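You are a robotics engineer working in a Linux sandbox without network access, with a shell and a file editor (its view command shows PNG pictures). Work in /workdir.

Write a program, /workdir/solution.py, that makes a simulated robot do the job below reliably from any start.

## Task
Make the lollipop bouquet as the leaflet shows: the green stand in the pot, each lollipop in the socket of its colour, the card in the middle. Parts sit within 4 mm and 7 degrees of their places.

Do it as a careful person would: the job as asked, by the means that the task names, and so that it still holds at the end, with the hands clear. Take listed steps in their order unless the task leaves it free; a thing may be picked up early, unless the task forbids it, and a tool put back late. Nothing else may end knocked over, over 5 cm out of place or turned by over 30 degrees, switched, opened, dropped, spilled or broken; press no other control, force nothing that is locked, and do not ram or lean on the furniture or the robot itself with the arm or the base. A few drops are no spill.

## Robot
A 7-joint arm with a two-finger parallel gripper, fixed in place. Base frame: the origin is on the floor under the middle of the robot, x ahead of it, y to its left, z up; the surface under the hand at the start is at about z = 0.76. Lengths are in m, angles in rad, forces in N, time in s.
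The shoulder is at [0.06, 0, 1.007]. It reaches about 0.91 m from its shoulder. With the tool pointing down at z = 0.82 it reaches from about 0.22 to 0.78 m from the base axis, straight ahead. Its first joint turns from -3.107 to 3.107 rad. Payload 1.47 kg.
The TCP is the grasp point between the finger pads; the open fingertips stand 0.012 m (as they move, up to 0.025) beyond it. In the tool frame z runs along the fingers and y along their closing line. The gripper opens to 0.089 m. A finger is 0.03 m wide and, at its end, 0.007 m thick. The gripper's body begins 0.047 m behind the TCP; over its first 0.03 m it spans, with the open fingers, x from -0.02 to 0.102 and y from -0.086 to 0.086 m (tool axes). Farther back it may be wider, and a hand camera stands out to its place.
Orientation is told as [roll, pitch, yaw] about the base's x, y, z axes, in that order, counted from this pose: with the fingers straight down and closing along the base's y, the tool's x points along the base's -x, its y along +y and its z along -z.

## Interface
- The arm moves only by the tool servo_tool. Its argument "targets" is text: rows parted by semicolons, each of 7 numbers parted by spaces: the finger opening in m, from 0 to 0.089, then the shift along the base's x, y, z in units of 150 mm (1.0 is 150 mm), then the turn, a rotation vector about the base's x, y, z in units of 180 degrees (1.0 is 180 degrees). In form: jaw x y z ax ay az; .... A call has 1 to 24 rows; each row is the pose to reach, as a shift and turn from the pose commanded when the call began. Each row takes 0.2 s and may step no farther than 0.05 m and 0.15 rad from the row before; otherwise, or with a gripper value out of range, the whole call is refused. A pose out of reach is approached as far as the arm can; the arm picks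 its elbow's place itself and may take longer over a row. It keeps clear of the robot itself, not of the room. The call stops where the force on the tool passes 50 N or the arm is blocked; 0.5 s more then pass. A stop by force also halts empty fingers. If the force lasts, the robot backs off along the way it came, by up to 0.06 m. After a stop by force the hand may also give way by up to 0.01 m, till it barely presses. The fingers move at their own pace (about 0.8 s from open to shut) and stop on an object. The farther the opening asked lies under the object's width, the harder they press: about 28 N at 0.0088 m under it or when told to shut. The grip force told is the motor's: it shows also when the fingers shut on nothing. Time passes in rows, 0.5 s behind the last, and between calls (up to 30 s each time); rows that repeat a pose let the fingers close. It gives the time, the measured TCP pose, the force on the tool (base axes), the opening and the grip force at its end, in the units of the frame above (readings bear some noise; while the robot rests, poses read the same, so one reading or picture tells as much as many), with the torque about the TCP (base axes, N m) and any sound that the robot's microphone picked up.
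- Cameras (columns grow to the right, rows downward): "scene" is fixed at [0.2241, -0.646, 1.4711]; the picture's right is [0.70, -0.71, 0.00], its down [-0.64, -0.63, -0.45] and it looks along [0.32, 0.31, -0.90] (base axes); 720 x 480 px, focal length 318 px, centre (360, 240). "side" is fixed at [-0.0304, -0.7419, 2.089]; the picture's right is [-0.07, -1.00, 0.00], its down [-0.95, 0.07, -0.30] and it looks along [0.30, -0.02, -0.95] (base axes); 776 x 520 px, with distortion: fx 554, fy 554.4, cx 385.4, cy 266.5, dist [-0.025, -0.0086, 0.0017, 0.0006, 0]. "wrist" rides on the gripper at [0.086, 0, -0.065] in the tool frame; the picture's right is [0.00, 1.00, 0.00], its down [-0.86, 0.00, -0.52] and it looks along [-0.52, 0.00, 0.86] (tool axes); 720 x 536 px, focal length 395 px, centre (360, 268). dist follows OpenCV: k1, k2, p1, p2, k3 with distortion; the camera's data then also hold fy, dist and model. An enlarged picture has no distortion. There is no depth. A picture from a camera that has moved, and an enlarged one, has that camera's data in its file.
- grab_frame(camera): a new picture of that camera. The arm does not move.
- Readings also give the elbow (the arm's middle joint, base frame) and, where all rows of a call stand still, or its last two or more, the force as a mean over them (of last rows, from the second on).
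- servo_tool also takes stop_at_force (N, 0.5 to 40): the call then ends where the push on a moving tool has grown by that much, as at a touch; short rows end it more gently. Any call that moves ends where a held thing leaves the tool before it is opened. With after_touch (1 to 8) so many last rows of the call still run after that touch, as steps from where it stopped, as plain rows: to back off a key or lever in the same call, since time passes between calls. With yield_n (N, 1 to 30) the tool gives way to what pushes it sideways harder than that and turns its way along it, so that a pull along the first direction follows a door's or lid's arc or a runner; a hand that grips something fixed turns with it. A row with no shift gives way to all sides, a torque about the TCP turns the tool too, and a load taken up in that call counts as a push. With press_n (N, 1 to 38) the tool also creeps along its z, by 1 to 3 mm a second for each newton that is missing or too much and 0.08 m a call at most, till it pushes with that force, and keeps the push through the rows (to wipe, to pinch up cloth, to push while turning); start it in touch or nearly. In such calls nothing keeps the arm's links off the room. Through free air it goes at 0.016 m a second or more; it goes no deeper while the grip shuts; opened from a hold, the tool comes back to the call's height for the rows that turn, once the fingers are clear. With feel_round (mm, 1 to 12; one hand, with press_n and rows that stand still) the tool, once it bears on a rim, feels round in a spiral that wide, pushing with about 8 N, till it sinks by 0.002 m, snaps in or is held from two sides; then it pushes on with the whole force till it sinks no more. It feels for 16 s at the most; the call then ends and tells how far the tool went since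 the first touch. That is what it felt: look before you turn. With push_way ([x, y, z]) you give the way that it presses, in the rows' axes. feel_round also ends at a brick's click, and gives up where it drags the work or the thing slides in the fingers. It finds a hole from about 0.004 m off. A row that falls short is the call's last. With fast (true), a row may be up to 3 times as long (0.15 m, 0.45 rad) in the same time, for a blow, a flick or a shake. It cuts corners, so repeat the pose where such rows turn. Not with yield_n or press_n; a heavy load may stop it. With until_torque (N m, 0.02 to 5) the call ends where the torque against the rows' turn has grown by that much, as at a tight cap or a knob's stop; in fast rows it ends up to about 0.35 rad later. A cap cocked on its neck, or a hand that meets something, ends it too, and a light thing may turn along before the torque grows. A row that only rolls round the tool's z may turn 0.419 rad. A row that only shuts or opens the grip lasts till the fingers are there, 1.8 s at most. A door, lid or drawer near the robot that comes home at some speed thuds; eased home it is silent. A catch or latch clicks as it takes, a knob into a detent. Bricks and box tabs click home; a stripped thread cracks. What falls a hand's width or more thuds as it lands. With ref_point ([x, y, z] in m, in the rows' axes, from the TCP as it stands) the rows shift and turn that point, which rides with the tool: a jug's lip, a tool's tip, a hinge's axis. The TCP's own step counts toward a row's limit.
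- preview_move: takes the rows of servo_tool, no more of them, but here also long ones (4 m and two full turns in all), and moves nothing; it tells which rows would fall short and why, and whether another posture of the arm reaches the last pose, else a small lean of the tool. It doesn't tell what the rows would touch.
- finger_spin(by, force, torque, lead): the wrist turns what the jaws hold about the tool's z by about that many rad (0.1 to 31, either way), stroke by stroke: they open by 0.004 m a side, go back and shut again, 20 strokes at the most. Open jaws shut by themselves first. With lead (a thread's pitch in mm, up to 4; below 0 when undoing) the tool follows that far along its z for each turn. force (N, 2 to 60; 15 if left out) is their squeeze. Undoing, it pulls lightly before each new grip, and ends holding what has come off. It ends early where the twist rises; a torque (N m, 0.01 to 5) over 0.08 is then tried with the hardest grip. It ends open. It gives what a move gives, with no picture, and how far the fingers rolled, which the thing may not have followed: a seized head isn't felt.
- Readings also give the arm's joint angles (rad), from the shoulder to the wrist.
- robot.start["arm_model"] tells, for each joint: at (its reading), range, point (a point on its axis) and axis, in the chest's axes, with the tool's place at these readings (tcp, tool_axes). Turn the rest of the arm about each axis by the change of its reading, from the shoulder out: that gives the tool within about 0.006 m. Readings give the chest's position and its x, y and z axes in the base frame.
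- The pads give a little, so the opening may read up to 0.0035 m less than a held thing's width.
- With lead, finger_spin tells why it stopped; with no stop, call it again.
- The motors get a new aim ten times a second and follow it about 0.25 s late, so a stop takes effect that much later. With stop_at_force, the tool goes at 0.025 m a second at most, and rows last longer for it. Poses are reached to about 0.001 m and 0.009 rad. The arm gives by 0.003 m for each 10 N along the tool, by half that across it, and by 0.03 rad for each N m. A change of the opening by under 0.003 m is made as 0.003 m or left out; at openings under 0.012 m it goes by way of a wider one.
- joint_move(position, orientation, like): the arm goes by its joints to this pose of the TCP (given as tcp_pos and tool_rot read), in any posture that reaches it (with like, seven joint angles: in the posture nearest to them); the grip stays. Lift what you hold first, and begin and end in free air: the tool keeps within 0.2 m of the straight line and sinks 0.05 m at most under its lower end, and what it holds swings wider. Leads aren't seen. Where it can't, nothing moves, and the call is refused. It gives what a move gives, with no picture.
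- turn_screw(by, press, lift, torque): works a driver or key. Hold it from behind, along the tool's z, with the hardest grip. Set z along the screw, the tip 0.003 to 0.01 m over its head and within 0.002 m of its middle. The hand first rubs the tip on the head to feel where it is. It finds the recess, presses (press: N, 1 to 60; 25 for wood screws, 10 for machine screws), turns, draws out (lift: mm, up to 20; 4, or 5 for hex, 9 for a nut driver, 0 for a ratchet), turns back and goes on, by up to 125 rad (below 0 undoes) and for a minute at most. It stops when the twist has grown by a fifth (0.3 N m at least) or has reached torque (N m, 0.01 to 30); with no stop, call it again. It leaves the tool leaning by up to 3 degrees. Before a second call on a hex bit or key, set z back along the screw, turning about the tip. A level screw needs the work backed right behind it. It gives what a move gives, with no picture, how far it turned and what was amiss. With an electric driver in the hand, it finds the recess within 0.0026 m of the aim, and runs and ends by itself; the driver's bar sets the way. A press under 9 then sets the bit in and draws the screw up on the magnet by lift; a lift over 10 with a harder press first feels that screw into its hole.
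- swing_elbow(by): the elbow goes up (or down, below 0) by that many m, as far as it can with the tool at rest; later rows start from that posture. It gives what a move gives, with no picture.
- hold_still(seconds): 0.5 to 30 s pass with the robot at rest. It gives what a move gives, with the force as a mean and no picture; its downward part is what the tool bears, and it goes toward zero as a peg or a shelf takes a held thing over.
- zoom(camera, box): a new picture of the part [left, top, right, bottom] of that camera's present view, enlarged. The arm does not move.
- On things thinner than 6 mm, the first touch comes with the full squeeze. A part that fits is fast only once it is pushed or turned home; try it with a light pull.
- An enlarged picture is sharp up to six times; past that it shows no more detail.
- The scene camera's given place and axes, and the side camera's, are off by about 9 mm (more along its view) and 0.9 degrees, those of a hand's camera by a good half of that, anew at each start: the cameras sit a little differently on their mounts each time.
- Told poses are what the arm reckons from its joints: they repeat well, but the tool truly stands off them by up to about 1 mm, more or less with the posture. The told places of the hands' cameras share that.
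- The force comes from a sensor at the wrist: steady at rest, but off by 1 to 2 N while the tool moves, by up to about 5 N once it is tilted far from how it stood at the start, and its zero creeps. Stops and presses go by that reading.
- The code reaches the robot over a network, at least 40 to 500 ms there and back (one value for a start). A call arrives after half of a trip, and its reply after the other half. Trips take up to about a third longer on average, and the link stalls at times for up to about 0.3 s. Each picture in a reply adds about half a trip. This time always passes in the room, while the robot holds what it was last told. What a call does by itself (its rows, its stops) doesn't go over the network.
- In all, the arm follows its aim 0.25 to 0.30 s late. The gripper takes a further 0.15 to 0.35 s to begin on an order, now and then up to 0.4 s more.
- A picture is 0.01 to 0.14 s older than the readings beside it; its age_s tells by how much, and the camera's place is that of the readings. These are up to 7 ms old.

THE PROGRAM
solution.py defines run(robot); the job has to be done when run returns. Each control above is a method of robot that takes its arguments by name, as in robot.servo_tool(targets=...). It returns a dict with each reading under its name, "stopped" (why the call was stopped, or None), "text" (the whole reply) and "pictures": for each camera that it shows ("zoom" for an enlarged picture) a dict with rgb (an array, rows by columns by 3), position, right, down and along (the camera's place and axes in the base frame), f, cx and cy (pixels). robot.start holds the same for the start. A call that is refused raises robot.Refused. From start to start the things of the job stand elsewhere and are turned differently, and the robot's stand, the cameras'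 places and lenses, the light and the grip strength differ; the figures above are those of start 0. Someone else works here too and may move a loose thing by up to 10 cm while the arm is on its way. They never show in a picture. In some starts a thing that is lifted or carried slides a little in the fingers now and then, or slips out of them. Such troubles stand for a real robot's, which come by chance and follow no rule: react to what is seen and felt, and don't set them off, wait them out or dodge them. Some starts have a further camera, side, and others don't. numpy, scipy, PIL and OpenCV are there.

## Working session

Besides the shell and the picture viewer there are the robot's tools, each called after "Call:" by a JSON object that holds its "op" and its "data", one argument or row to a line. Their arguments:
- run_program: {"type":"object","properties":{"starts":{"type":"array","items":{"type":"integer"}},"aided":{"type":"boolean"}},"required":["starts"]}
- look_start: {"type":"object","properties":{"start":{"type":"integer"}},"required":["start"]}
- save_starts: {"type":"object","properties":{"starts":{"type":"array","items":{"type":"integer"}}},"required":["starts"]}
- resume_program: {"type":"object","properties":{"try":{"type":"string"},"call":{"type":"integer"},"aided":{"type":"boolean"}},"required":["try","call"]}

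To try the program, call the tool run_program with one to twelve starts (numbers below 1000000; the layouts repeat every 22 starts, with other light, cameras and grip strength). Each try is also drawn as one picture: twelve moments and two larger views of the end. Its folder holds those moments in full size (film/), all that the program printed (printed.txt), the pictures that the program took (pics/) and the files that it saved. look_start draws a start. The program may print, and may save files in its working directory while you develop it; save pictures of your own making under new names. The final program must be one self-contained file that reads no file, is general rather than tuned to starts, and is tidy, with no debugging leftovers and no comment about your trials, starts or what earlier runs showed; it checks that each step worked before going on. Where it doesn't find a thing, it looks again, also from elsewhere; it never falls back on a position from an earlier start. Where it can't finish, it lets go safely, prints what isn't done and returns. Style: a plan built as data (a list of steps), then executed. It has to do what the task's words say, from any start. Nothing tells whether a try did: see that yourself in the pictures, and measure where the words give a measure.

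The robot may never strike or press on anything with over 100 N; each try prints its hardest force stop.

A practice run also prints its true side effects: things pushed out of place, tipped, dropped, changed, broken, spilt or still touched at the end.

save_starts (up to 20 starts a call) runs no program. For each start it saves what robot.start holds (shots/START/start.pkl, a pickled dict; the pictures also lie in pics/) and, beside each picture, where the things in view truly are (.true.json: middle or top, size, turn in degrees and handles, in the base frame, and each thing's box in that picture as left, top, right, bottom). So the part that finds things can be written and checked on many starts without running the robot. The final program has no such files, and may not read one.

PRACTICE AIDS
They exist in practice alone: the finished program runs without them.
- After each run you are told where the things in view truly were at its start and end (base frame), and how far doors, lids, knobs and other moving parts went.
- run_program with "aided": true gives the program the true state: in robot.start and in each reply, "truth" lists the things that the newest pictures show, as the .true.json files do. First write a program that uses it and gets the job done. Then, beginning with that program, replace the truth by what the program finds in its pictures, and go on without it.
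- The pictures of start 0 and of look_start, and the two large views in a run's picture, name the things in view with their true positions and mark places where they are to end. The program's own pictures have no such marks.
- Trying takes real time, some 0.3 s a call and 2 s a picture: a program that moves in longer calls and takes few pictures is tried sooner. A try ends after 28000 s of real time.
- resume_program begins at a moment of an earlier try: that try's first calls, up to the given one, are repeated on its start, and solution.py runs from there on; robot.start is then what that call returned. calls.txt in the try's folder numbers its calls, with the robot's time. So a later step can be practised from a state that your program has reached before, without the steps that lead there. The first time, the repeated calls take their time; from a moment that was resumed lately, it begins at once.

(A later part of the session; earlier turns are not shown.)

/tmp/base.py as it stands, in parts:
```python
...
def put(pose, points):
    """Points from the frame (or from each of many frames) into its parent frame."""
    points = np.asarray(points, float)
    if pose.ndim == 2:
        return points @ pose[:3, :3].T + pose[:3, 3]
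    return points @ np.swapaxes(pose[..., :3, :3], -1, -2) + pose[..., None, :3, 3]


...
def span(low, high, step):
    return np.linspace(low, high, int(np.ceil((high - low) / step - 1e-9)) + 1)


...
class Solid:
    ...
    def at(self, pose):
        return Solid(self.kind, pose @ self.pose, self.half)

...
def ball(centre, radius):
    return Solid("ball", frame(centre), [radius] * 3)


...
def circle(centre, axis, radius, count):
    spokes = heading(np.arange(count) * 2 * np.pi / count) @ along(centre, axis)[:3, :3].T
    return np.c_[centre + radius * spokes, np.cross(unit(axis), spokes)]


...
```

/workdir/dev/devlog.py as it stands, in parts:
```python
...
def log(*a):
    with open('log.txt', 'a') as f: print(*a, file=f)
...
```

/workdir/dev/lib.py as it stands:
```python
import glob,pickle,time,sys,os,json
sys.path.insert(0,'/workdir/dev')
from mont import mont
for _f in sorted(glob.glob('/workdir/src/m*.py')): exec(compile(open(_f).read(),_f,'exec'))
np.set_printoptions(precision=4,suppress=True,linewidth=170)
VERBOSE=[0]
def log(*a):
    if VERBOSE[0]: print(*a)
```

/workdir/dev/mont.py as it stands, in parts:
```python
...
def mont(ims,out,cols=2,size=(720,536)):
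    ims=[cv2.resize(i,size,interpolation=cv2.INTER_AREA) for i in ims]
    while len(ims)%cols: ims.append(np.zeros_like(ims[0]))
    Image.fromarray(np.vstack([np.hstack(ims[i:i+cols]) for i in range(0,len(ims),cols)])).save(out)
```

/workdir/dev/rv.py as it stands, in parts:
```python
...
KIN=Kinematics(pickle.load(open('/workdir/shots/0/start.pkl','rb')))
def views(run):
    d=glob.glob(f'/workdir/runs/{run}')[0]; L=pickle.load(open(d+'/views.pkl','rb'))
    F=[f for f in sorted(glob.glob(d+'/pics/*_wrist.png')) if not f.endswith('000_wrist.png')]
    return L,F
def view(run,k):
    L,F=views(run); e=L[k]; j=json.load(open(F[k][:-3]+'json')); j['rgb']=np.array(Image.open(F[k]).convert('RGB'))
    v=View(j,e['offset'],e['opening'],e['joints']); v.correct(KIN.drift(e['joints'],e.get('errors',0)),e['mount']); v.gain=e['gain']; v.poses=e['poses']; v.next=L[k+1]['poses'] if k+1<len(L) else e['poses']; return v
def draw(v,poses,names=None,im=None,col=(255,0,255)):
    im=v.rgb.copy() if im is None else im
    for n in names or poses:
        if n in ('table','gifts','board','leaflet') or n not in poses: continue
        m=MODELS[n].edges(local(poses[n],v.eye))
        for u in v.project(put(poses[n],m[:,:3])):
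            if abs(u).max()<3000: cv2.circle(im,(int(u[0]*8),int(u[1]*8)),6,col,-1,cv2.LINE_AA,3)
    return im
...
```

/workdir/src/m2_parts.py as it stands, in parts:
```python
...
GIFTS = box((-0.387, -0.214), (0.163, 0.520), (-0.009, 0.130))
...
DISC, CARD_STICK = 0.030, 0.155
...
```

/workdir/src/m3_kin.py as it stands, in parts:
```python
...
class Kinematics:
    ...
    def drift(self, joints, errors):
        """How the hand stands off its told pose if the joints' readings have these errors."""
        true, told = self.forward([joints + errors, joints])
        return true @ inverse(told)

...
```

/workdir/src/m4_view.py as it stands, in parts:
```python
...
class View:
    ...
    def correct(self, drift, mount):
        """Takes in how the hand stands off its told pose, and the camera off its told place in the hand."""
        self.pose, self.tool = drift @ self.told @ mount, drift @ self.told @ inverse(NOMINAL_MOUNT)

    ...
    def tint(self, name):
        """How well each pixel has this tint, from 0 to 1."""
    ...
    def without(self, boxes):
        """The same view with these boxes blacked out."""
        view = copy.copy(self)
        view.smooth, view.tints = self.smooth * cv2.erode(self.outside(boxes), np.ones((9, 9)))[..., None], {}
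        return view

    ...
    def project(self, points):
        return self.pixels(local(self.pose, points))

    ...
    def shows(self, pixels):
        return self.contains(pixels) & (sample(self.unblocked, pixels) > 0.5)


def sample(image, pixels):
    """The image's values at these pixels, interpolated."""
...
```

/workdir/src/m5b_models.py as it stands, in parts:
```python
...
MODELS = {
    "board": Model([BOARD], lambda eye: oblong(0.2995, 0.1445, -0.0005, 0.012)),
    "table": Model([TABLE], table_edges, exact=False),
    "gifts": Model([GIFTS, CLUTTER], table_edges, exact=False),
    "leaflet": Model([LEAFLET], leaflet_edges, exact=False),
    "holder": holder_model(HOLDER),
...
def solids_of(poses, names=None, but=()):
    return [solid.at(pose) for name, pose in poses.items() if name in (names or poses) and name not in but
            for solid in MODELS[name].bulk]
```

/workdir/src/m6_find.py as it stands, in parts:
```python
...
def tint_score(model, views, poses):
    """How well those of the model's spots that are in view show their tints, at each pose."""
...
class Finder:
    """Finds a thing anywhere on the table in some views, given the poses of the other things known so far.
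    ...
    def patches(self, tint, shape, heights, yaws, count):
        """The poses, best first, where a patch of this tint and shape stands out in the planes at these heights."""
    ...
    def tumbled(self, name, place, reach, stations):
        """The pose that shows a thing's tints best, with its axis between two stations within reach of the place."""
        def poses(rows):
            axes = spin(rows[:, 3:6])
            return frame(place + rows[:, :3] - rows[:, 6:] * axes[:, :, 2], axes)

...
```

```bash
cd /workdir && cat src/m9_bench.py; cat dev/devlog.py
```

```text
# ---------------------------------------------------------------- keeping track of the things

# Each stop of a tour has the camera's place, 0.38 m over the board, and the point on the board that it looks at.
TOURS = [[((-0.36, -0.14), (-0.31, -0.05)), ((-0.30, 0.10), (-0.28, -0.05)), ((-0.05, 0.10), (-0.05, -0.07)),
          ((0.20, 0.07), (0.15, -0.07)), ((0.18, -0.18), (0.17, -0.04)), ((-0.08, -0.15), (-0.08, -0.05))],
         [((-0.16, -0.10), (-0.10, 0.08)), ((0.12, -0.10), (0.10, 0.08)), ((0.30, -0.08), (0.30, 0.08)),
          ((0.04, -0.02), (0.00, -0.10)), ((-0.22, 0.00), (-0.30, 0.05)), ((-0.45, 0.05), (-0.48, 0.02)),
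          ((-0.48, -0.15), (-0.45, -0.05))]]

# What the arm keeps clear of, in the board's frame, before it has seen the things.
UNSEEN = [box((-1.0, 0.45), (-0.2, 1.0), (-0.05, 0.0)), box((-0.4, 0.3), (0.15, 0.4), (0, 0.27)),
          box((-0.4, 0.3), (-0.15, 0.15), (0, 0.09)), box((0.12, 0.36), (-0.05, 0.15), (0, 0.2))]


class Lost(Trouble):
    """A thing is not where it was."""


class Bench:
    """Where the things are, kept up to date with the hand camera."""

    def __init__(self, arm):
        self.arm, self.poses = arm, {}
        self.gain = np.ones(3, np.float32)

    def picture(self):
        view = self.arm.picture()
        view.gain = self.gain
        log_view(view, self)
        return view

    def tour(self, stops, board, solids):
        views = []
        for eye, target in stops:
            eye, target = put(board, [[*eye, 0.38], [*target, 0]])
            self.arm.face(target, norm(eye - target), eye - target, solids + [solid.at(board) for solid in UNSEEN])
            views.append(self.picture())
            views[-1].load = self.arm.load
        return views

    def discover(self):
        """Finds the workplace and the things on it, and how the hand camera sits."""
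        seen = [View(picture) for picture in self.arm.robot.start["pictures"].values()]
        for stops in TOURS:
            board = spot_board(seen, self.arm.kinematics.shoulder)[1]
            views = self.tour(stops, board, [])
            self.arm.mount, self.arm.errors, board = calibrate(views, board, self.arm.kinematics)
            log("calibrated", round(board.support, 2), (self.arm.errors * 1e3).round(1))
            if board.support > 0.5:
                break
            seen += views
        else:
            raise Trouble("the work board was not found")
        self.gain = white_balance(views, board.pose)
        for view in views:
            view.gain = self.gain
        table = fit(MODELS["table"], views, board.pose, (0.03, 0.015, 0, 0, 0, 0.025)).pose
        leaflet = fit(MODELS["leaflet"], views, table @ frame((0.045, 0.173, 0)), (0.02, 0.008, 0, 0, 0, 0.01)).pose
        self.poses.update(board=board.pose, table=table, gifts=table, leaflet=leaflet)
        self.survey(self.find(THINGS, views), TOURS[::-1])

    def find(self, names, views):
        """Finds these things in the views, first where they were, and tells which of them it could not find."""
        missing = []
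        for name in names:
            guesses = [self.poses.pop(name)] if name in self.poses else []
            if name in BERTHS and BERTHS[name].host in self.poses:
                guesses += list(self.poses[BERTHS[name].host] @ BERTHS[name].seats[:4 if name == "stand" else 1])
            pose = Finder(views, self.poses).find(name, guesses)
            if pose is None:
                missing.append(name)
            else:
                self.poses[name] = pose
            log("found", name, None if pose is None else (local(self.poses["board"], pose[:3, 3]) * 1e3).round(1))
        return missing

    def survey(self, names, tours=TOURS):
        """Looks for these things from one set of places, and for those still missing from the next."""
        for stops in tours:
            if names:
                names = self.find(names, self.tour(stops, self.poses["board"], solids_of(self.poses)))

    def examine(self, names, middle):
        """Finds these things anew from near their middle: from above and from two sides."""
        views = []
        for side in (heading(-2.4, 0.8), heading(-0.7, 0.8), Z):
            self.arm.face(middle, 0.26, self.poses["board"][:3, :3] @ side, solids_of(self.poses))
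            views.append(self.picture())
        self.survey(self.find(names, views))

    def review(self):
        self.examine(BOUQUET, put(self.pose("pot"), 0.15 * Z))

    def pose(self, name):
        if name not in self.poses:
            raise Lost(f"the {name} was not found")
        return self.poses[name]

    def refit(self, name, views):
        """Makes a thing's pose more exact from close views, and tells whether they show enough of it for that."""
        model, others = MODELS[name], solids_of(self.poses, but=[name, *FLOOR])
        found = newest = track(model, views, self.pose(name), SPREADS[name], others)
        if len(views) > 1:
            newest = fit(model, views[-1:], found.pose, 0.3 * np.array(SPREADS[name]), others, search=False)
        log("  refit", name, round(min(found.support, newest.support), 2), newest.marks, (local(self.poses[name], found.pose[:3, 3]) * 1e3).round(1), np.degrees(turn_between(np.eye(3), (inverse(self.poses[name]) @ found.pose)[:3, :3])).round(1))
        if newest.marks < 20:
            return False
        if min(found.support, newest.support) < 0.45:
            raise Lost(f"the {name} is not where it was")
        riders = [part for part in BERTHS if BERTHS[part].host == name and self.seated(part)]
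        for part in riders:
            self.poses[part] = found.pose @ inverse(self.poses[name]) @ self.poses[part]
        if name == "stand" and self.seated(name):
            self.poses["pot"] = found.pose @ inverse(self.poses[name]) @ self.poses["pot"]
        self.poses[name] = found.pose
        return True

    def confirm(self, name):
        """Looks whether a part that was just let go has stayed there; a seated one is taken to lie on its seat."""
        released = self.poses[name]
        was_seated = self.seated(name)
        self.refit(name, [self.picture()])
        if was_seated and self.sits(name, BERTHS[name], 0.006, 6):
            self.poses[name] = released

    def sits(self, name, berth, shift=0.0035, turn=5.0):
        """Whether a part lies within a shift and a turn (in degrees) of a seat in the berth."""
        if name not in self.poses or berth.host not in self.poses:
            return False
        pose, seats = self.poses[name], self.poses[berth.host] @ berth.seats
        shifts = norm(put(seats, [TIPS[name] / 2])[:, 0] - put(pose, TIPS[name] / 2))
        turns = norm(turn_between(seats[:, :3, :3], pose[:3, :3]))
        if name in COLOURS:
            turns = angle(seats[:, :3, 2], pose[:3, 2])
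        return bool(((shifts < shift) & (turns < np.radians(turn))).any())

    def seated(self, name):
        """Whether a part sits in its place in the bouquet."""
        return self.sits(name, BERTHS[name], turn=4.0 if name == "card" else 5.0)

    def touching(self, name, gap=0.003):
        """The loose lollipops within this gap of a part, the nearest first."""
        own, beads = solids_of(self.poses, [name]), beads_of(LOLLIPOP, 0.002)
        gaps = {colour: clearance(self.poses[colour], beads, own)[0] for colour in COLOURS
                if colour != name and colour in self.poses and not self.seated(colour)}
        return [colour for colour in sorted(gaps, key=gaps.get) if gaps[colour] < gap]

    def within_reach(self, colour):
        """Whether a lollipop will still be easy to take when the rest of the bouquet stands."""
        if self.seated(colour) or not {colour, "pot"} <= self.poses.keys():
            return True
        gone = {"stand", *COLOURS} - {colour, *self.touching(colour)}
        poses = {name: pose for name, pose in self.poses.items() if name not in gone}
        planner = Planner(self.arm.kinematics, {**poses, "bouquet": poses["pot"]}, colour)
        return any(grasp.room > 0.15 for hold in LOLLIPOP_HOLDS if not hold.tight
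                   for grasp in itertools.islice(planner.grasps(hold), 30))

    def in_post(self, name):
        """Whether the card's stick stands in the post, however deep and however turned."""
        if name not in self.poses or "stand" not in self.poses:
            return False
        tip = local(self.poses["stand"] @ POST, put(self.poses[name], TIPS[name]))
        return bool(stands_in_hole(self.poses[name]) and norm(tip[:2]) < 0.006 and tip[2] > 0.01)


import pickle, time, traceback
_VIEWS = []
def log(*a):
    with open('log.txt', 'a') as f: print(*a, file=f)
def log_view(view, bench):
    _VIEWS.append(dict(told=view.told, pose=view.pose, opening=view.opening, gain=view.gain, poses=dict(bench.poses), joints=bench.arm.joints, offset=bench.arm.offset, mount=bench.arm.mount, errors=bench.arm.errors, load=bench.arm.load))
    log('  picture', len(_VIEWS) - 1)
    pickle.dump(_VIEWS, open('views.pkl', 'wb'))
def log_seat(bench, name, berth):
    if name in bench.poses and berth.host in bench.poses:
        pose, seats = bench.poses[name], bench.poses[berth.host] @ berth.seats
        k = norm(turn_between(seats[:, :3, :3], pose[:3, :3])).argmin(); rel = inverse(seats[k]) @ pose
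        log('  seat', name, ((put(rel, TIPS[name] / 2) - TIPS[name] / 2) * 1e3).round(1), np.degrees(turn_between(np.eye(3), rel[:3, :3])).round(1))
np.set_printoptions(precision=3, suppress=True, linewidth=170)
```

```bash
cd /workdir && cat src/m9b_work.py
```

```text
# ---------------------------------------------------------------- handling the parts

# How far a part may have moved in the fingers, along and about the tool's axes.
SLIDE = np.array([0.002, 0.0005, 0.002, 0.02, 0.06, 0.02])


class Hand:
    """Takes parts and puts them into berths."""

    def __init__(self, robot):
        self.arm = Arm(robot)
        self.bench = Bench(self.arm)
        self.poses = self.bench.poses
        self.part = self.grasp = self.held = self.glimpse = None
        self.refuge = []
        self.tried = defaultdict(list)

    def planner(self, name):
        self.bench.pose(name)
        return Planner(self.arm.kinematics, self.poses, name, self.tried[name])

    def travel(self, posture):
        self.refuge = []
        self.arm.travel(posture, solids_of(self.poses, but=[self.part]))

    def withdraw(self):
        """Goes back into free air."""
        while self.refuge:
            self.arm.move(self.refuge.pop(0), step=0.01, stop_at_force=15)

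    def gripping(self, hold):
        return 0.4 * hold.width < self.arm.width and abs(self.arm.width - hold.width) < 0.005

    def hold_on(self, name, grasp, held):
        self.part, self.grasp, self.held = name, grasp, held
        self.arm.load = beads_of([solid.at(held) for solid in MODELS[name].bulk], 0.01)
        self.poses[name] = self.arm.pose @ held

    def let_go(self):
        self.poses[self.part] = self.arm.pose @ self.held
        self.part, self.glimpse, self.arm.load = None, None, NO_LOAD
        self.arm.grip(self.grasp.hold.opening)

    def release(self):
        """Opens the fingers and draws them back."""
        self.let_go()
        self.refuge = [shifted(self.arm.pose, -0.06 * self.arm.pose[:3, 2])]
        self.withdraw()

    def inspect(self):
        """Takes a picture and finds how the part lies in the fingers; the picture before helps if it agrees."""
        if not self.gripping(self.grasp.hold):
            raise Lost(f"the {self.part} left the fingers")
        view = self.bench.picture()
        others = [solid.at(inverse(view.tool)) for solid in solids_of(self.poses, but=[self.part, *FLOOR])]
        model, glimpse, pads = MODELS[self.part], view.in_hand(), frame(0.015 * Z)
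        found = track(model, [glimpse], self.held, 2.5 * SLIDE, others, pads, held=True)
        if self.glimpse:
            both = fit(model, [glimpse, self.glimpse], found.pose, SLIDE, others, pads, held=True)
            found = both if both.support > 0.88 * found.support else found
        log("  held", self.part, round(found.support, 2), found.marks, "at", (found.pose[:3, 3] * 1e3).round(1), "tip", (put(found.pose, TIPS[self.part]) * 1e3).round(1), "turn", np.degrees(turn_between(self.held[:3, :3], found.pose[:3, :3])).round(1))
        if found.support < 0.35:
            raise Trouble(f"the {self.part} does not show in the fingers")
        self.glimpse = glimpse
        self.hold_on(self.part, self.grasp, found.pose)
        return view

    def close_in(self, name, grasp):
        """Brings the fingers to their place at the part by sight, and tells how the part lies to the tool."""
        arm, relative = self.arm, inverse(self.poses[name]) @ grasp.tool
        arm.grip(min(arm.jaw, grasp.hold.opening))
        self.travel(grasp.posture)
        arm.grip(grasp.hold.opening)
        self.refuge = [arm.pose]
        views = []
        for _ in range(2):
            views.append(self.bench.picture())
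            self.bench.refit(name, views)
            tool = self.poses[name] @ relative
            if norm(tool[:3, 3] - grasp.tool[:3, 3]) > 0.008:
                raise Lost(f"the {name} has moved")
            self.refuge = [shifted(tool, grasp.hover)]
            arm.glide(shifted(tool, 0.45 * grasp.hover), step=0.005, stop_at_force=4)
        self.tried[name].append(tool)
        if arm.move(tool, step=0.003, stop_at_force=4):
            if norm(arm.pose[:3, 3] - tool[:3, 3]) > 0.003:
                raise Trouble("the fingers met something")
            arm.glide(shifted(arm.pose, 0.001 * unit(grasp.hover)))
        self.bench.refit(name, [*views, self.bench.picture()])
        return inverse(relative)

    def seize(self, name, grasp):
        held = self.close_in(name, grasp)
        self.arm.grip(max(grasp.hold.width - 0.012, 0))
        if not self.gripping(grasp.hold):
            self.arm.grip(grasp.hold.opening)
            raise Lost(f"the fingers missed the {name}")
        self.hold_on(name, grasp, held)

    def shove(self, name, grasp):
        log("== shove", name, round(grasp.room, 2), (self.poses["board"][:3, :3].T @ grasp.lift * 1e3).round())
        self.close_in(name, grasp)
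        self.refuge.insert(0, self.arm.pose)
        self.arm.move(shifted(self.arm.pose, grasp.lift), step=0.004, stop_at_force=6)
        self.look_around()

    def lift(self):
        start = self.arm.pose
        top = shifted(start, self.grasp.lift)
        if self.arm.move(top, step=0.005, stop_at_force=12) and self.gripping(self.grasp.hold):
            self.arm.move(start, step=0.005, stop_at_force=6)
            self.let_go()
            raise Trouble("the part does not come up")
        self.refuge = []
        self.inspect()

    def tool_for(self, berth, seat, height=0.0):
        """The tool's pose that holds the part this far over a seat."""
        return self.poses[berth.host] @ shifted(seat, -height * berth.way) @ inverse(self.held)

    def aim(self, berth, seat):
        """Brings the part just over the berth's mouth by sight; False if the way needs planning anew."""
        planned = self.tool_for(berth, seat, berth.depth + 0.005)
        for _ in range(5):
            view = self.inspect()
            seen = not berth.depth or self.bench.refit(berth.host, [view])
            tool = self.tool_for(berth, seat, berth.depth + (0.005 if seen else 0.015))
            if norm(tool[:3, 3] - planned[:3, 3]) > 0.018:
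                return False
            change = norm(tool[:3, 3] - self.arm.pose[:3, 3])
            self.refuge = [self.tool_for(berth, seat, berth.depth + 0.035)]
            self.arm.glide(tool, step=0.005, stop_at_force=5)
            if change < 0.002 or not berth.depth:
                break
        return True

    def push(self, berth, seat):
        """Lowers the part until it bears, and tells whether it is then in its seat.

        A tip that bears on the mouth tells how far it truly is from the camera; the aim is mended by that."""
        goal = seat
        for _ in range(3):
            self.arm.move(self.tool_for(berth, goal, -0.002), step=0.002, stop_at_force=6)
            log("push", self.part, "short", round((self.tool_for(berth, seat)[:3, 3] - self.arm.pose[:3, 3]) @ self.poses[berth.host][:3, :3] @ berth.way * 1e3, 1), self.arm.force)
            if not berth.depth:
                self.hold_on(self.part, self.grasp, self.held)
                return self.bench.sits(self.part, berth, 0.012, 20)
            self.glimpse = None
            self.bench.refit(berth.host, [self.inspect()])
            log_seat(self.bench, self.part, berth)
            if self.bench.sits(self.part, berth, 0.0045, 6):
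                return True
            tip, eye = local(self.poses[berth.host], put(self.arm.pose, [put(self.held, TIPS[self.part]), CAMERA_AT]))
            height = (put(seat, TIPS[self.part]) - tip) @ berth.way - berth.depth
            if abs(height) > 0.007:
                break
            goal = shifted(seat, height * (berth.way - (tip - eye) / ((tip - eye) @ berth.way)))
            self.arm.glide(self.tool_for(berth, goal, berth.depth + height + 0.004), step=0.002, stop_at_force=5)
        return False

    def bring(self, berth):
        """Puts the held part into the berth."""
        name = self.part
        for _ in range(5):
            self.withdraw()
            self.hold_on(name, self.grasp, self.held)
            self.bench.pose(berth.host)
            delivery = self.planner(name).delivery([self.grasp._replace(tool=self.arm.pose)], berth)
            if not delivery:
                raise Trouble(f"the {name} cannot be brought to its place as it is held")
            self.travel(delivery.posture)
            try:
                if self.aim(berth, delivery.seat) and self.push(berth, delivery.seat):
                    return self.release()
            except Lost:
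                if not self.gripping(self.grasp.hold):
                    raise
                self.look_around()
        raise Trouble(f"the {name} does not go in")

    def carry(self, name, delivery, berth):
        log("== carry", name, berth.host, delivery.grasp.hold[0], delivery.grasp.hold.opening, round(delivery.grasp.room, 2), round(delivery.merit, 2))
        disturbed = self.bench.touching(name)
        self.seize(name, delivery.grasp)
        self.lift()
        self.bring(berth)
        if (name, berth.host) != ("card", "stand"):
            self.bench.confirm(name)
        self.bench.survey(disturbed)

    def look_around(self):
        """Finds all things anew but the one in the hand."""
        self.withdraw()
        self.poses.pop(self.part, None)
        self.bench.survey([name for name in THINGS if name != self.part])

    def put_down(self):
        """Puts the held part aside: at rest if it can, else as it is held, else right below."""
        self.hold_on(self.part, self.grasp, self.held)
        planner = self.planner(self.part)
        as_held = self.poses["board"][:3, :3].T @ planner.pose[:3, :3]
        for berth in (planner.parking(), planner.clearing(as_held)):
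            try:
                return self.bring(berth)
            except Trouble:
                log(traceback.format_exc())
                if not self.gripping(self.grasp.hold):
                    return self.let_go()
        top = self.arm.pose
        self.arm.move(shifted(top, (BOARD_TOP - top[2, 3]) * Z), step=0.005, stop_at_force=4)
        self.let_go()
        self.refuge = [top]

    def recover(self, name):
        """After a trouble with a part: gets the hand empty and clear, and finds the things anew."""
        self.withdraw()
        if self.part:
            self.arm.follow([self.arm.pose])
            if self.gripping(self.grasp.hold):
                self.put_down()
            else:
                self.let_go()
        try:
            self.look_around()
            self.bench.examine([name], put(self.bench.pose(name), TIPS[name] / 2))
        except Trouble as trouble:
            print(f"Trouble while looking around: {trouble}.")
            log(traceback.format_exc())


# ---------------------------------------------------------------- the steps
# A step's action is tried until its check holds. It is told how often it was tried before, and dares more each time.

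def lay_aside(hand, name, least=0.0, tight=False):
    """Lays a part down where it is easy to take; False if there is no grasp on it with the least room."""
    planner = hand.planner(name)
    berth = planner.parking()
    delivery = planner.choose(berth, tight)
    if not delivery or delivery.grasp.room < least:
        return False
    hand.carry(name, delivery, berth)
    return True


def make_room(hand, name):
    """Lays aside a loose lollipop near the part, if it can; the nearest of those that lie on top goes first."""
    near = hand.bench.touching(name, 0.045)
    return any(lay_aside(hand, colour) for colour in sorted(near, key=lambda c: len(hand.planner(c).pinned_by())))


def free_lollipop(hand, colour, tries):
    """Gets a lollipop out of a tight spot: by a safe grasp, by clearing round it, by a shove or by a narrow grasp."""
    if hand.planner(colour).pinned_by() and make_room(hand, colour):
        return
    if lay_aside(hand, colour, least=0.2 - 0.05 * tries, tight=True) or make_room(hand, colour):
        return
    shove = next(hand.planner(colour).grasps(SHOVE), None)
    if shove:
        hand.shove(colour, shove)
    elif not lay_aside(hand, colour, tight=True):
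        raise Trouble("no grasp was found")


def place_stand(hand, name, tries):
    planner, berth = hand.planner(name), BERTHS[name]
    if planner.pinned_by() and tries < 3 and make_room(hand, name):
        return
    toward_back = (hand.bench.pose("pot") @ berth.seats)[:, :3, 1] @ hand.poses["board"][:3, 1]
    for seats in (berth.seats[[toward_back.argmax()]], berth.seats):
        choice = berth._replace(seats=seats)
        delivery = planner.choose(choice)
        if delivery:
            return hand.carry(name, delivery, choice)
        if tries < 2 and make_room(hand, name):
            return
    if not lay_aside(hand, name, tight=True):
        raise Trouble("no grasp was found")


def place_lollipop(hand, colour, tries):
    planner, berth = hand.planner(colour), BERTHS[colour]
    if planner.pinned_by() and tries < 4:
        return
    delivery = planner.choose(berth)
    log("plan", colour, tries, delivery and round(delivery.merit, 2))
    if delivery and delivery.merit > 2.2 - 1.2 * tries:
        hand.carry(colour, delivery, berth)
    elif tries:
        free_lollipop(hand, colour, tries - 1)


def insert_card(hand, name, tries):
    for entry in CARD_ENTRIES:
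        delivery = hand.planner(name).choose(entry)
        if delivery:
            hand.carry(name, delivery, entry)
            hand.poses[name] = hand.poses[name] @ frame((POST_DEPTH - entry.depth) * Z)
            return hand.bench.review()
    if not lay_aside(hand, name, tight=True):
        raise Trouble("no grasp was found")


def turn_card(hand, name, tries):
    """Turns the card toward its place, by a stroke that the arm can make, and sets it down to the post's bottom."""
    berth, planner = BERTHS[name], hand.planner(name)
    turn = turn_between(planner.pose[:3, :3], (hand.poses["stand"] @ berth.seats[0])[:3, :3]) @ Z
    for stroke in (3.2, 0.8, 0.4):
        seat = upright((0, 0, 0), np.clip(turn, -stroke, stroke) - turn) @ berth.seats[0]
        grasp = planner.turning_grasp(hand.poses["stand"] @ seat)
        if grasp:
            log("== turn", np.degrees(turn).round(1), stroke, grasp.hold.solid, round(grasp.merit, 2))
            hand.seize(name, grasp)
            goal = hand.poses["stand"] @ seat
            goal[:2, 3] = hand.poses[name][:2, 3]
            hand.arm.move(goal @ inverse(hand.held), step=0.002, stop_at_force=6)
            hand.release()
            return hand.bench.review()
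    raise Trouble("no grasp was found")


# Stages follow the leaflet's order; within a stage the order is free. Stage 0 only prepares, and may be given up.
Step = namedtuple("Step", "stage words part action check")
PLAN = [*(Step(0, f"the {colour} lollipop within reach", colour, free_lollipop, Bench.within_reach) for colour in COLOURS),
        Step(1, "the green stand in the pot", "stand", place_stand, Bench.seated),
        *(Step(2, f"the {colour} lollipop in its socket", colour, place_lollipop, Bench.seated) for colour in COLOURS),
        Step(3, "the card in the middle", "card", insert_card, Bench.in_post),
        Step(4, "the card facing the red lollipop", "card", turn_card, Bench.seated)]
MOST_TRIES, MOST_PREPARING = 12, 4


def open_steps(plan, bench):
    return [step for step in plan if not step.check(bench, step.part)]


def execute(plan, hand):
    tries = dict.fromkeys(plan, 0)
    while steps := open_steps([step for step in plan if step.stage or tries[step] < MOST_PREPARING], hand.bench):
        step = min(steps, key=lambda step: (step.stage, tries[step]))
        if tries[step] >= MOST_TRIES:
            return
        try:
            step.action(hand, step.part, tries[step])
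        except Trouble as trouble:
            print(f"Trouble with {step.words}: {trouble}.")
            log(traceback.format_exc())
            hand.recover(step.part)
        tries[step] += 1 if step.part in hand.poses else 3
        log_seat(hand.bench, step.part, BERTHS[step.part])


def run(robot):
    hand = Hand(robot)
    try:
        hand.bench.discover()
        execute(PLAN, hand)
        hand.arm.face(hand.bench.pose("pot")[:3, 3], 0.48, Z, solids_of(hand.poses))
    except Trouble as trouble:
        print(f"Stopped: {trouble}.")
    left = open_steps([step for step in PLAN if step.stage], hand.bench)
    print("Not done: " + "; ".join(step.words for step in left) + "." if left else "The bouquet is done.")
```

```bash
cd /workdir && cat dev/t18.py; cat dev/t16.py; cat dev/rv.py; ls runs | tail -30; tail -60 runs/022_start9/log.txt | cut -c1-160
```

```text
import sys; sys.path.insert(0,'/workdir/dev')
from rv import *
name=sys.argv[2]
for d in sorted(glob.glob('/workdir/runs/'+sys.argv[1])):
    run=d.split('/')[-1]; t=open(d+'/log.txt').read(); k=int(t.split('== dropped')[1].split('picture ')[1].split()[0])
    two=[l for l in t.split('== dropped')[1].split('\n') if l.startswith('found '+name+' ') and 'holder' not in l][0].endswith('None')
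    for ks in [range(k,k+6)]+[range(k+6,k+13)]*two:
        V=[view(run,j) for j in ks]; P={n:p for n,p in V[0].poses.items() if n!=name}
        F=Finder(V,P); t0=time.time()
        p=F.find(name,[]); f=p is not None and fit(MODELS[name],V,p,SPREADS[name],F.others)
        print(run,ks,None if p is None else ((put(p,0.0625*Z if name=='card' else .032*Z)*1e3).round(),round(f.support,2),f.marks),round(time.time()-t0,1))
import sys; sys.path.insert(0,'/workdir/dev')
from rv import *
ims=[]
for d in sorted(glob.glob('/workdir/runs/'+sys.argv[1])):
    run=d.split('/')[-1]; t=open(d+'/log.txt').read(); k=int(t.split('== dropped')[1].split('picture ')[1].split()[0]); print(run,k)
    for j in map(int,sys.argv[2:]):
        v=view(run,k+j); im=v.rgb.copy(); cv2.putText(im,run+' '+str(k+j),(5,25),0,.9,(255,255,0),2); ims.append(im)
mont(ims,'/workdir/pics/a.png',3,(640,476))
import sys; sys.path.insert(0,'/workdir/dev')
from lib import *
from PIL import Image
KIN=Kinematics(pickle.load(open('/workdir/shots/0/start.pkl','rb')))
def views(run):
    d=glob.glob(f'/workdir/runs/{run}')[0]; L=pickle.load(open(d+'/views.pkl','rb'))
    F=[f for f in sorted(glob.glob(d+'/pics/*_wrist.png')) if not f.endswith('000_wrist.png')]
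    return L,F
def view(run,k):
    L,F=views(run); e=L[k]; j=json.load(open(F[k][:-3]+'json')); j['rgb']=np.array(Image.open(F[k]).convert('RGB'))
    v=View(j,e['offset'],e['opening'],e['joints']); v.correct(KIN.drift(e['joints'],e.get('errors',0)),e['mount']); v.gain=e['gain']; v.poses=e['poses']; v.next=L[k+1]['poses'] if k+1<len(L) else e['poses']; return v
def draw(v,poses,names=None,im=None,col=(255,0,255)):
    im=v.rgb.copy() if im is None else im
    for n in names or poses:
        if n in ('table','gifts','board','leaflet') or n not in poses: continue
        m=MODELS[n].edges(local(poses[n],v.eye))
        for u in v.project(put(poses[n],m[:,:3])):
            if abs(u).max()<3000: cv2.circle(im,(int(u[0]*8),int(u[1]*8)),6,col,-1,cv2.LINE_AA,3)
    return im
if __name__=='__main__':
    run=sys.argv[1]; ks=[int(a) for a in sys.argv[2:] if a.lstrip('-').isdigit()]; ov='o' in sys.argv
    ims=[]
    for k in ks:
        v=view(run,k); im=draw(v,v.poses) if ov else v.rgb.copy(); cv2.putText(im,str(k),(5,25),0,.9,(255,255,0),2); ims.append(im)
    n=len(ims); mont(ims,'/workdir/pics/a.png',1 if n==1 else 2 if n<5 else 3,(720,536) if n<5 else (480,357))
017_start7
017_start8
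017_start9
018_start23
018_start25
018_start28
018_start3
018_start47
018_start9
019_start9
020_start22
020_start26
020_start27
020_start30
020_start47
020_start69
021_start0
021_start1
021_start2
021_start4
021_start7
021_start8
022_start0
022_start10
022_start11
022_start2
022_start5
022_start6
022_start8
022_start9
  find card 0.27 211 0.52
  find card 0.26 215 0.01
  find card 0.25 246 0.06
  find card 0.63 131 0.32
  find card 0.54 211 0.38
  find card 0.67 134 0.32
  find card 0.7 198 0.33
  find card 0.67 162 0.27
  find card 0.54 207 0.38
  find card 0.74 101 0.31
  find card 0.68 215 0.34
  find card 0.65 223 0.35
  find card 0.57 205 0.38
  find card 0.68 146 0.31
  find card 0.63 246 0.38
  find card 0.67 47 0.33
  find card 0.53 118 0.13
  find card 0.68 45 0.31
  find card 0.48 151 0.15
  find card 0.67 48 0.33
  find card 0.55 119 0.14
  find card 0.67 47 0.33
  find card 0.53 183 0.15
  find card 0.67 48 0.32
  find card 0.54 126 0.14
  find card 0.66 50 0.33
  find card 0.53 169 0.12
  find card 0.31 179 0.74
  find card 0.29 231 0.27
  find card 0.35 200 0.54
  find card 0.29 232 0.3
  find card 0.32 197 0.56
  find card 0.29 207 0.28
  find card 0.32 198 0.47
  find card 0.32 226 0.27
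  find card 0.3 185 0.48
  find card 0.27 206 0.32
  find card 0.32 204 0.51
  find card 0.3 225 0.25
  find card 0.55 150 0.01
  find card 0.48 211 0.13
  find card 0.46 147 0.16
  find card 0.55 207 0.12
  find card 0.53 129 0.17
  find card 0.54 213 0.13
  find card 0.43 199 0.01
  find card 0.53 195 0.11
  find card 0.46 139 0.17
  find card 0.54 198 0.12
  find card 0.48 191 0.01
  find card 0.49 201 0.15
found card None
Traceback (most recent call last):
  File "solution.py", line 1818, in recover
    self.bench.examine([name], put(self.bench.pose(name), TIPS[name] / 2))
                                   ~~~~~~~~~~~~~~~^^^^^^
  File "solution.py", line 1524, in pose
    raise Lost(f"the {name} was not found")
<run_path>.Lost: the card was not found
```

```bash
cd /workdir && rm -f pics/a.png; python3 - <<'E'
import sys; sys.path.insert(0,'/workdir/dev')
from rv import *
run='022_start9'; t=open('/workdir/runs/'+run+'/log.txt').read(); k=int(t.split('== dropped')[1].split('picture ')[1].split()[0]); print(k)
print([l for l in t.split('\n') if l.startswith('found') or 'dropped' in l])
L,F=views(run); print(len(L))
ims=[]
for j in range(len(L)-13,len(L)):
    v=view(run,j); im=v.rgb.copy(); u=v.project(np.array([0.717,0.122,0.773])); cv2.circle(im,(int(u[0]),int(u[1])),20,(255,0,255),2); cv2.putText(im,str(j),(5,25),0,.9,(255,255,0),2); ims.append(im)
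mont(ims,'/workdir/pics/a.png',4,(480,357))
E
```

```text
30
['found holder [-190.     0.1    0.1]', 'found card holder [240.1  60.3  -0.3]', 'found pot [-27.9 -14.8  -0.1]', 'found stand [145.2  38.   -0.3]', 'found card [242.2  63.4 159.7]', 'found red [  -2.4 -119.9   14.6]', 'found yellow [-177.3  -87.1   14.9]', 'found blue [-129.3  160.8    5. ]', 'found orange [-125.3  -96.7   14.7]', 'found purple [-382.   125.7    6.4]', 'found holder [-189.9    0.2   -0. ]', 'found card holder [239.7  60.2   0.1]', 'found pot [-28.  -14.7   0.1]', 'found stand [99.2 44.6 -0. ]', 'found card [241.5  63.3 160.1]', 'found red [  -2.5 -119.7   15. ]', 'found yellow [-177.3  -87.1   14.7]', 'found blue [-129.3  160.8    5.3]', 'found orange [-125.2  -96.7   14.6]', 'found purple [-382.   125.9    6.3]', 'found stand [99.5 45.2  0.6]', '== dropped', 'found holder [-189.9    0.1    0.2]', 'found card holder [241.5  59.6   0.1]', 'found pot [-28.  -14.8   0.3]', 'found stand [-28.1 -14.3  50.1]', 'found card None', 'found red [  -2.4 -119.7   15.3]', 'found yellow [-177.2  -87.2   15.1]', 'found blue [-129.3  160.7    5.4]', 'found orange [-125.1  -96.7   14.9]', 'found purple [-381.8  125.7    6.6]', 'found card None']
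43
```

View /workdir/pics/a.png

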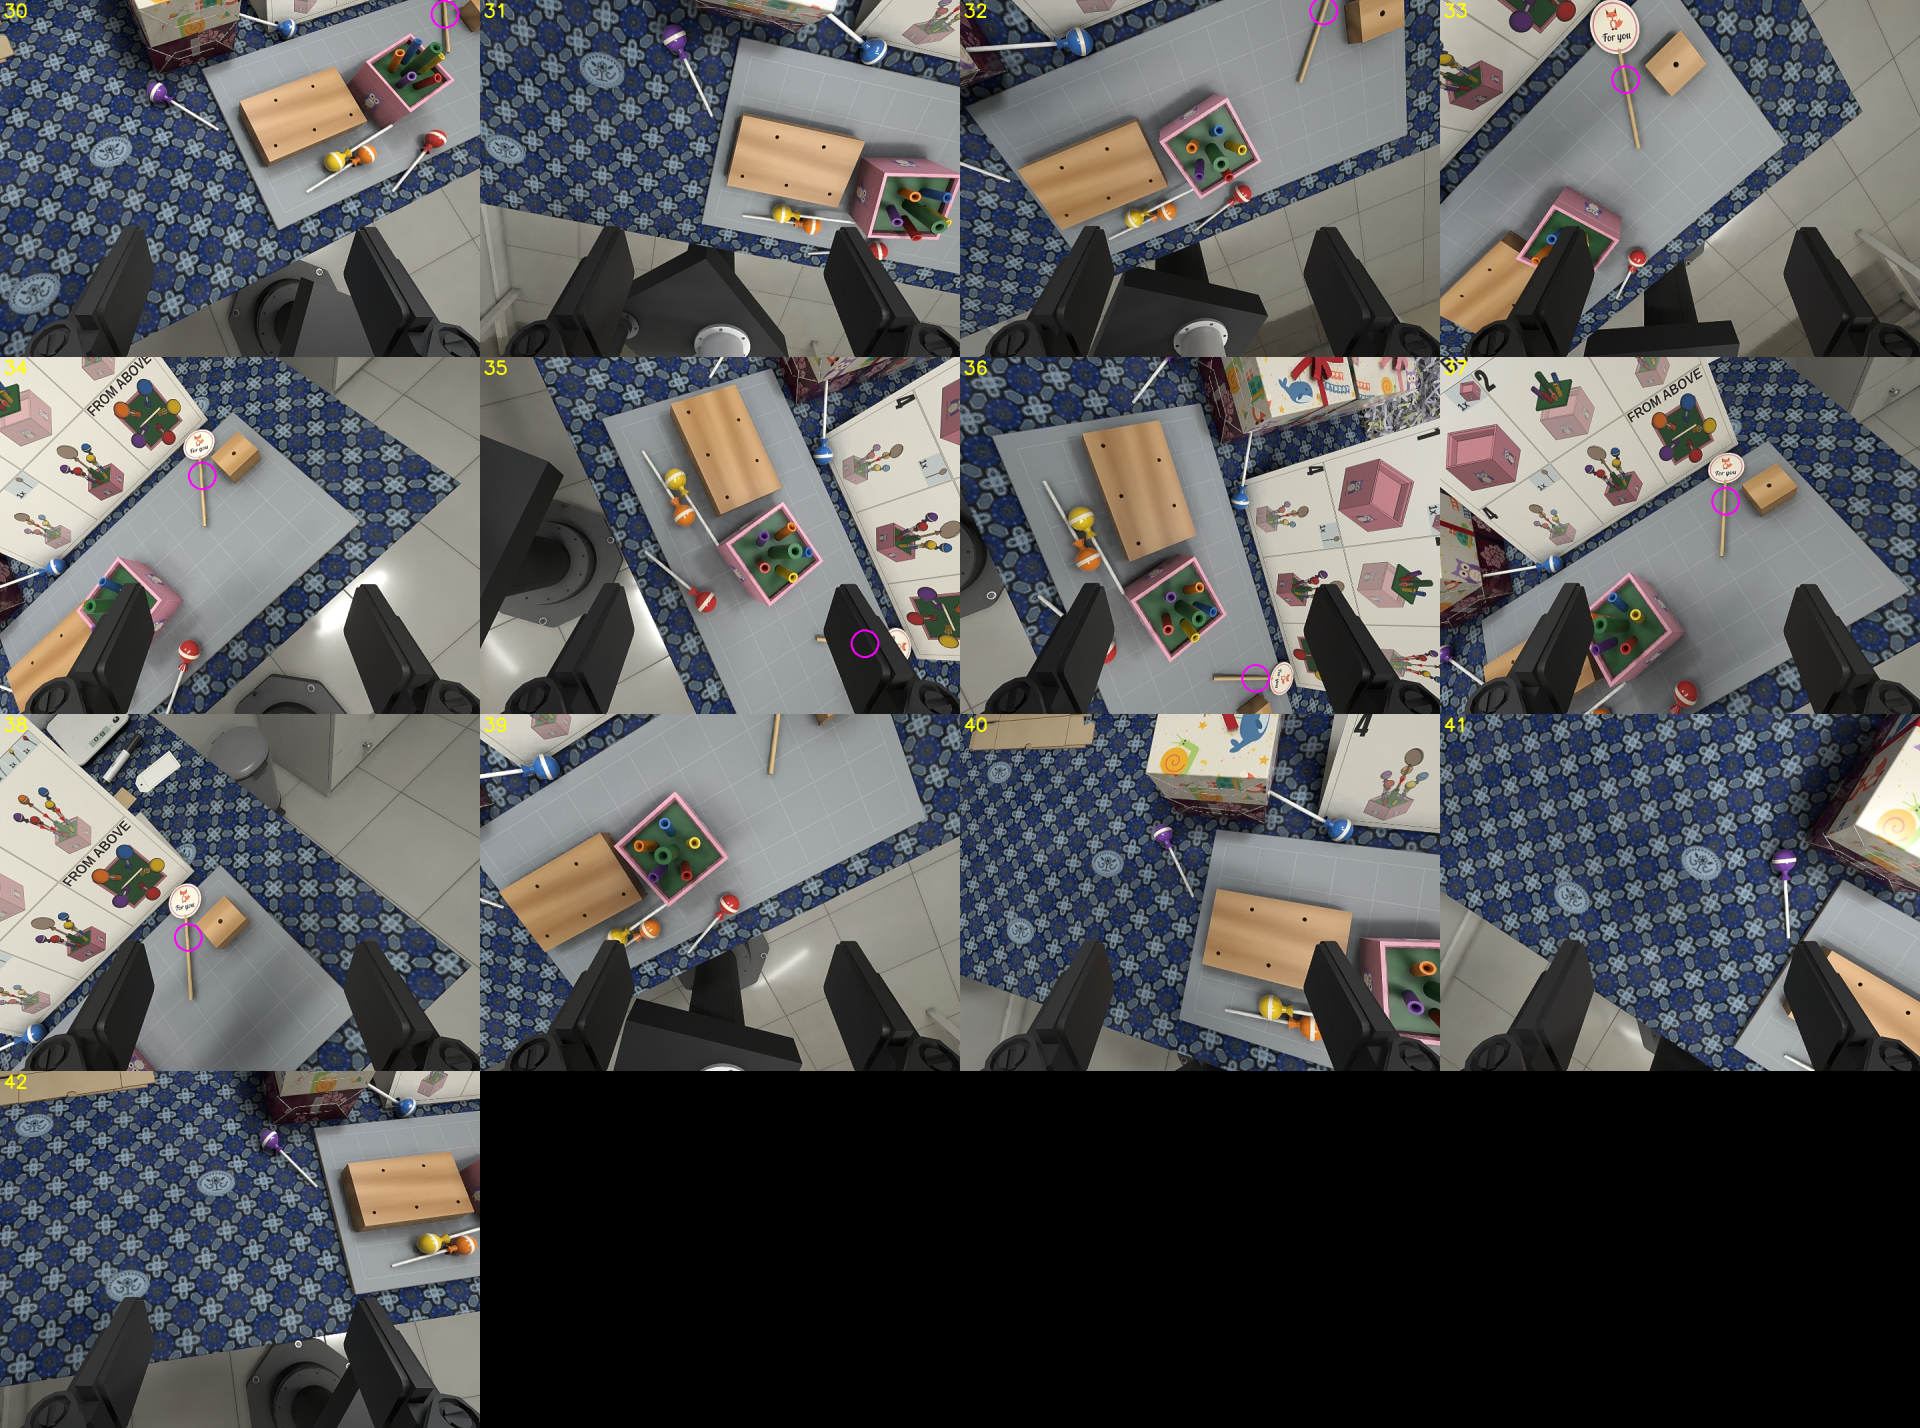

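```bash
cd /workdir && rm -f pics/a.png; python3 - <<'E'
import sys; sys.path.insert(0,'/workdir/dev')
from rv import *
run='022_start9'
for ks in (range(30,36),range(36,43)):
    V=[view(run,j) for j in ks]; P={n:p for n,p in V[0].poses.items() if n!='card'}
    F=Finder(V,P)
    known = solids_of(P, ["holder", "card holder", "leaflet"]) + [GIFTS.at(P["gifts"])]
    rest = Finder([v.without(known) for v in V], P)
    ims=[]
    for spot in rest.patches("wood", ball((0, 0, 0), 0.003), span(-0.006, 0.17, 0.008), [0], 4):
        pose=F.tumbled("card", spot[:3, 3], 0.012, (DISC, CARD_STICK))
        print(spot[:3,3].round(3), pose[:3,3].round(3), pose[:3,2].round(2), tint_score(MODELS['card'],V,pose))
        v=V[3] if ks[0]==30 else V[2]
        ims.append(draw(v,{'card':pose}))
    if ks[0]==30: I=ims+[np.uint8(np.dstack([rest.views[3].tint('wood')]*3)*255),np.uint8(np.dstack([V[3].tint('white')]*3)*255)]
mont(I,'/workdir/pics/a.png',3,(640,476))
E
```

```text
[0.31  0.786 0.771] [0.316 0.827 0.741] [-0.19 -0.75  0.64] 0.7175131550058722
[0.301 0.761 0.795] [0.321 0.832 0.731] [-0.23 -0.72  0.66] 0.8528325190910926
[0.384 0.209 0.787] [0.493 0.342 0.8  ] [-0.63 -0.78 -0.01] 0.7137371340145667
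[0.361 0.204 0.795] [0.486 0.32  0.817] [-0.73 -0.68 -0.09] 0.5841314271092415
[0.31  0.798 0.763] [0.334 0.77  0.769] [-0.72  0.69 -0.08] 0.4565811972570373
[0.278 0.823 0.763] [0.374 0.932 0.76 ] [-0.66 -0.75  0.04] 0.5491467627386253
[0.344 0.226 0.915] [0.458 0.286 1.034] [-0.66 -0.31 -0.69] 0.5701578008010983
[0.242 0.764 0.859] [0.199 0.772 0.886] [ 0.85 -0.27 -0.46] 0.3799020406548624
```

View /workdir/pics/a.png

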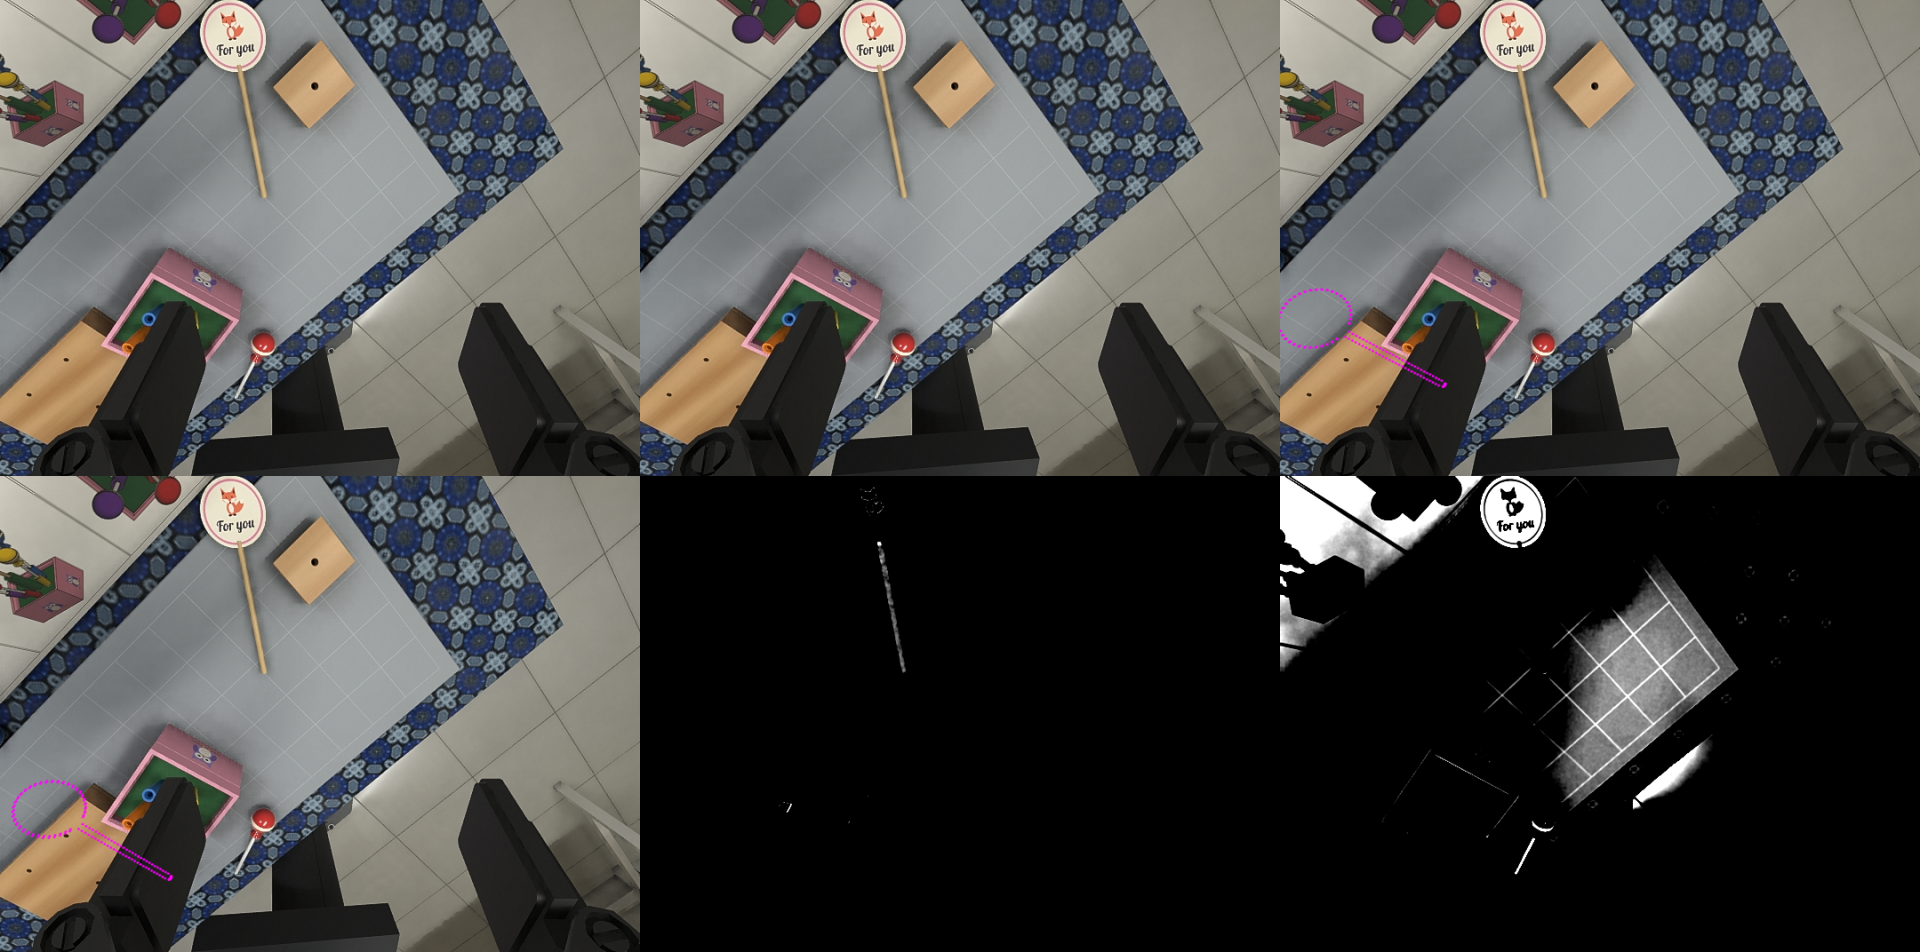

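```bash
cd /workdir && python3 - <<'E'
import sys; sys.path.insert(0,'/workdir/dev')
from rv import *
for d in sorted(glob.glob('/workdir/runs/02[0-2]*')):
    run=d.split('/')[-1]
    try: L,F=views(run)
    except Exception as e: continue
    P=next(e['poses'] for e in L if 'card' in e['poses']); g=L[-1]['gain']
    H=[];W=[]
    for k in range(6):
        v=view(run,k); e=L[-1]; v.correct(KIN.drift(L[k]['joints'],e['errors']),e['mount'])
        hsv=cv2.cvtColor(v.smooth*g/255,cv2.COLOR_RGB2HSV)
        u=v.project(put(P['card'],np.outer(span(0.04,0.12,0.004),Z))); H.append(sample(hsv,u)[v.shows(u)])
        u=v.project(put(P['holder'],MODELS['holder'].spots[0][1])); W.append(sample(hsv,u)[v.shows(u)])
    H=np.vstack(H);W=np.vstack(W)
    print(run,'stick',np.percentile(H,[15,50,85],axis=0).T.round(2).tolist(),'holder',np.percentile(W,[15,50,85],axis=0).T.round(2).tolist())
E
```

```text
Traceback (most recent call last):
  File "<stdin>", line 10, in <module>
KeyError: 'errors'
```

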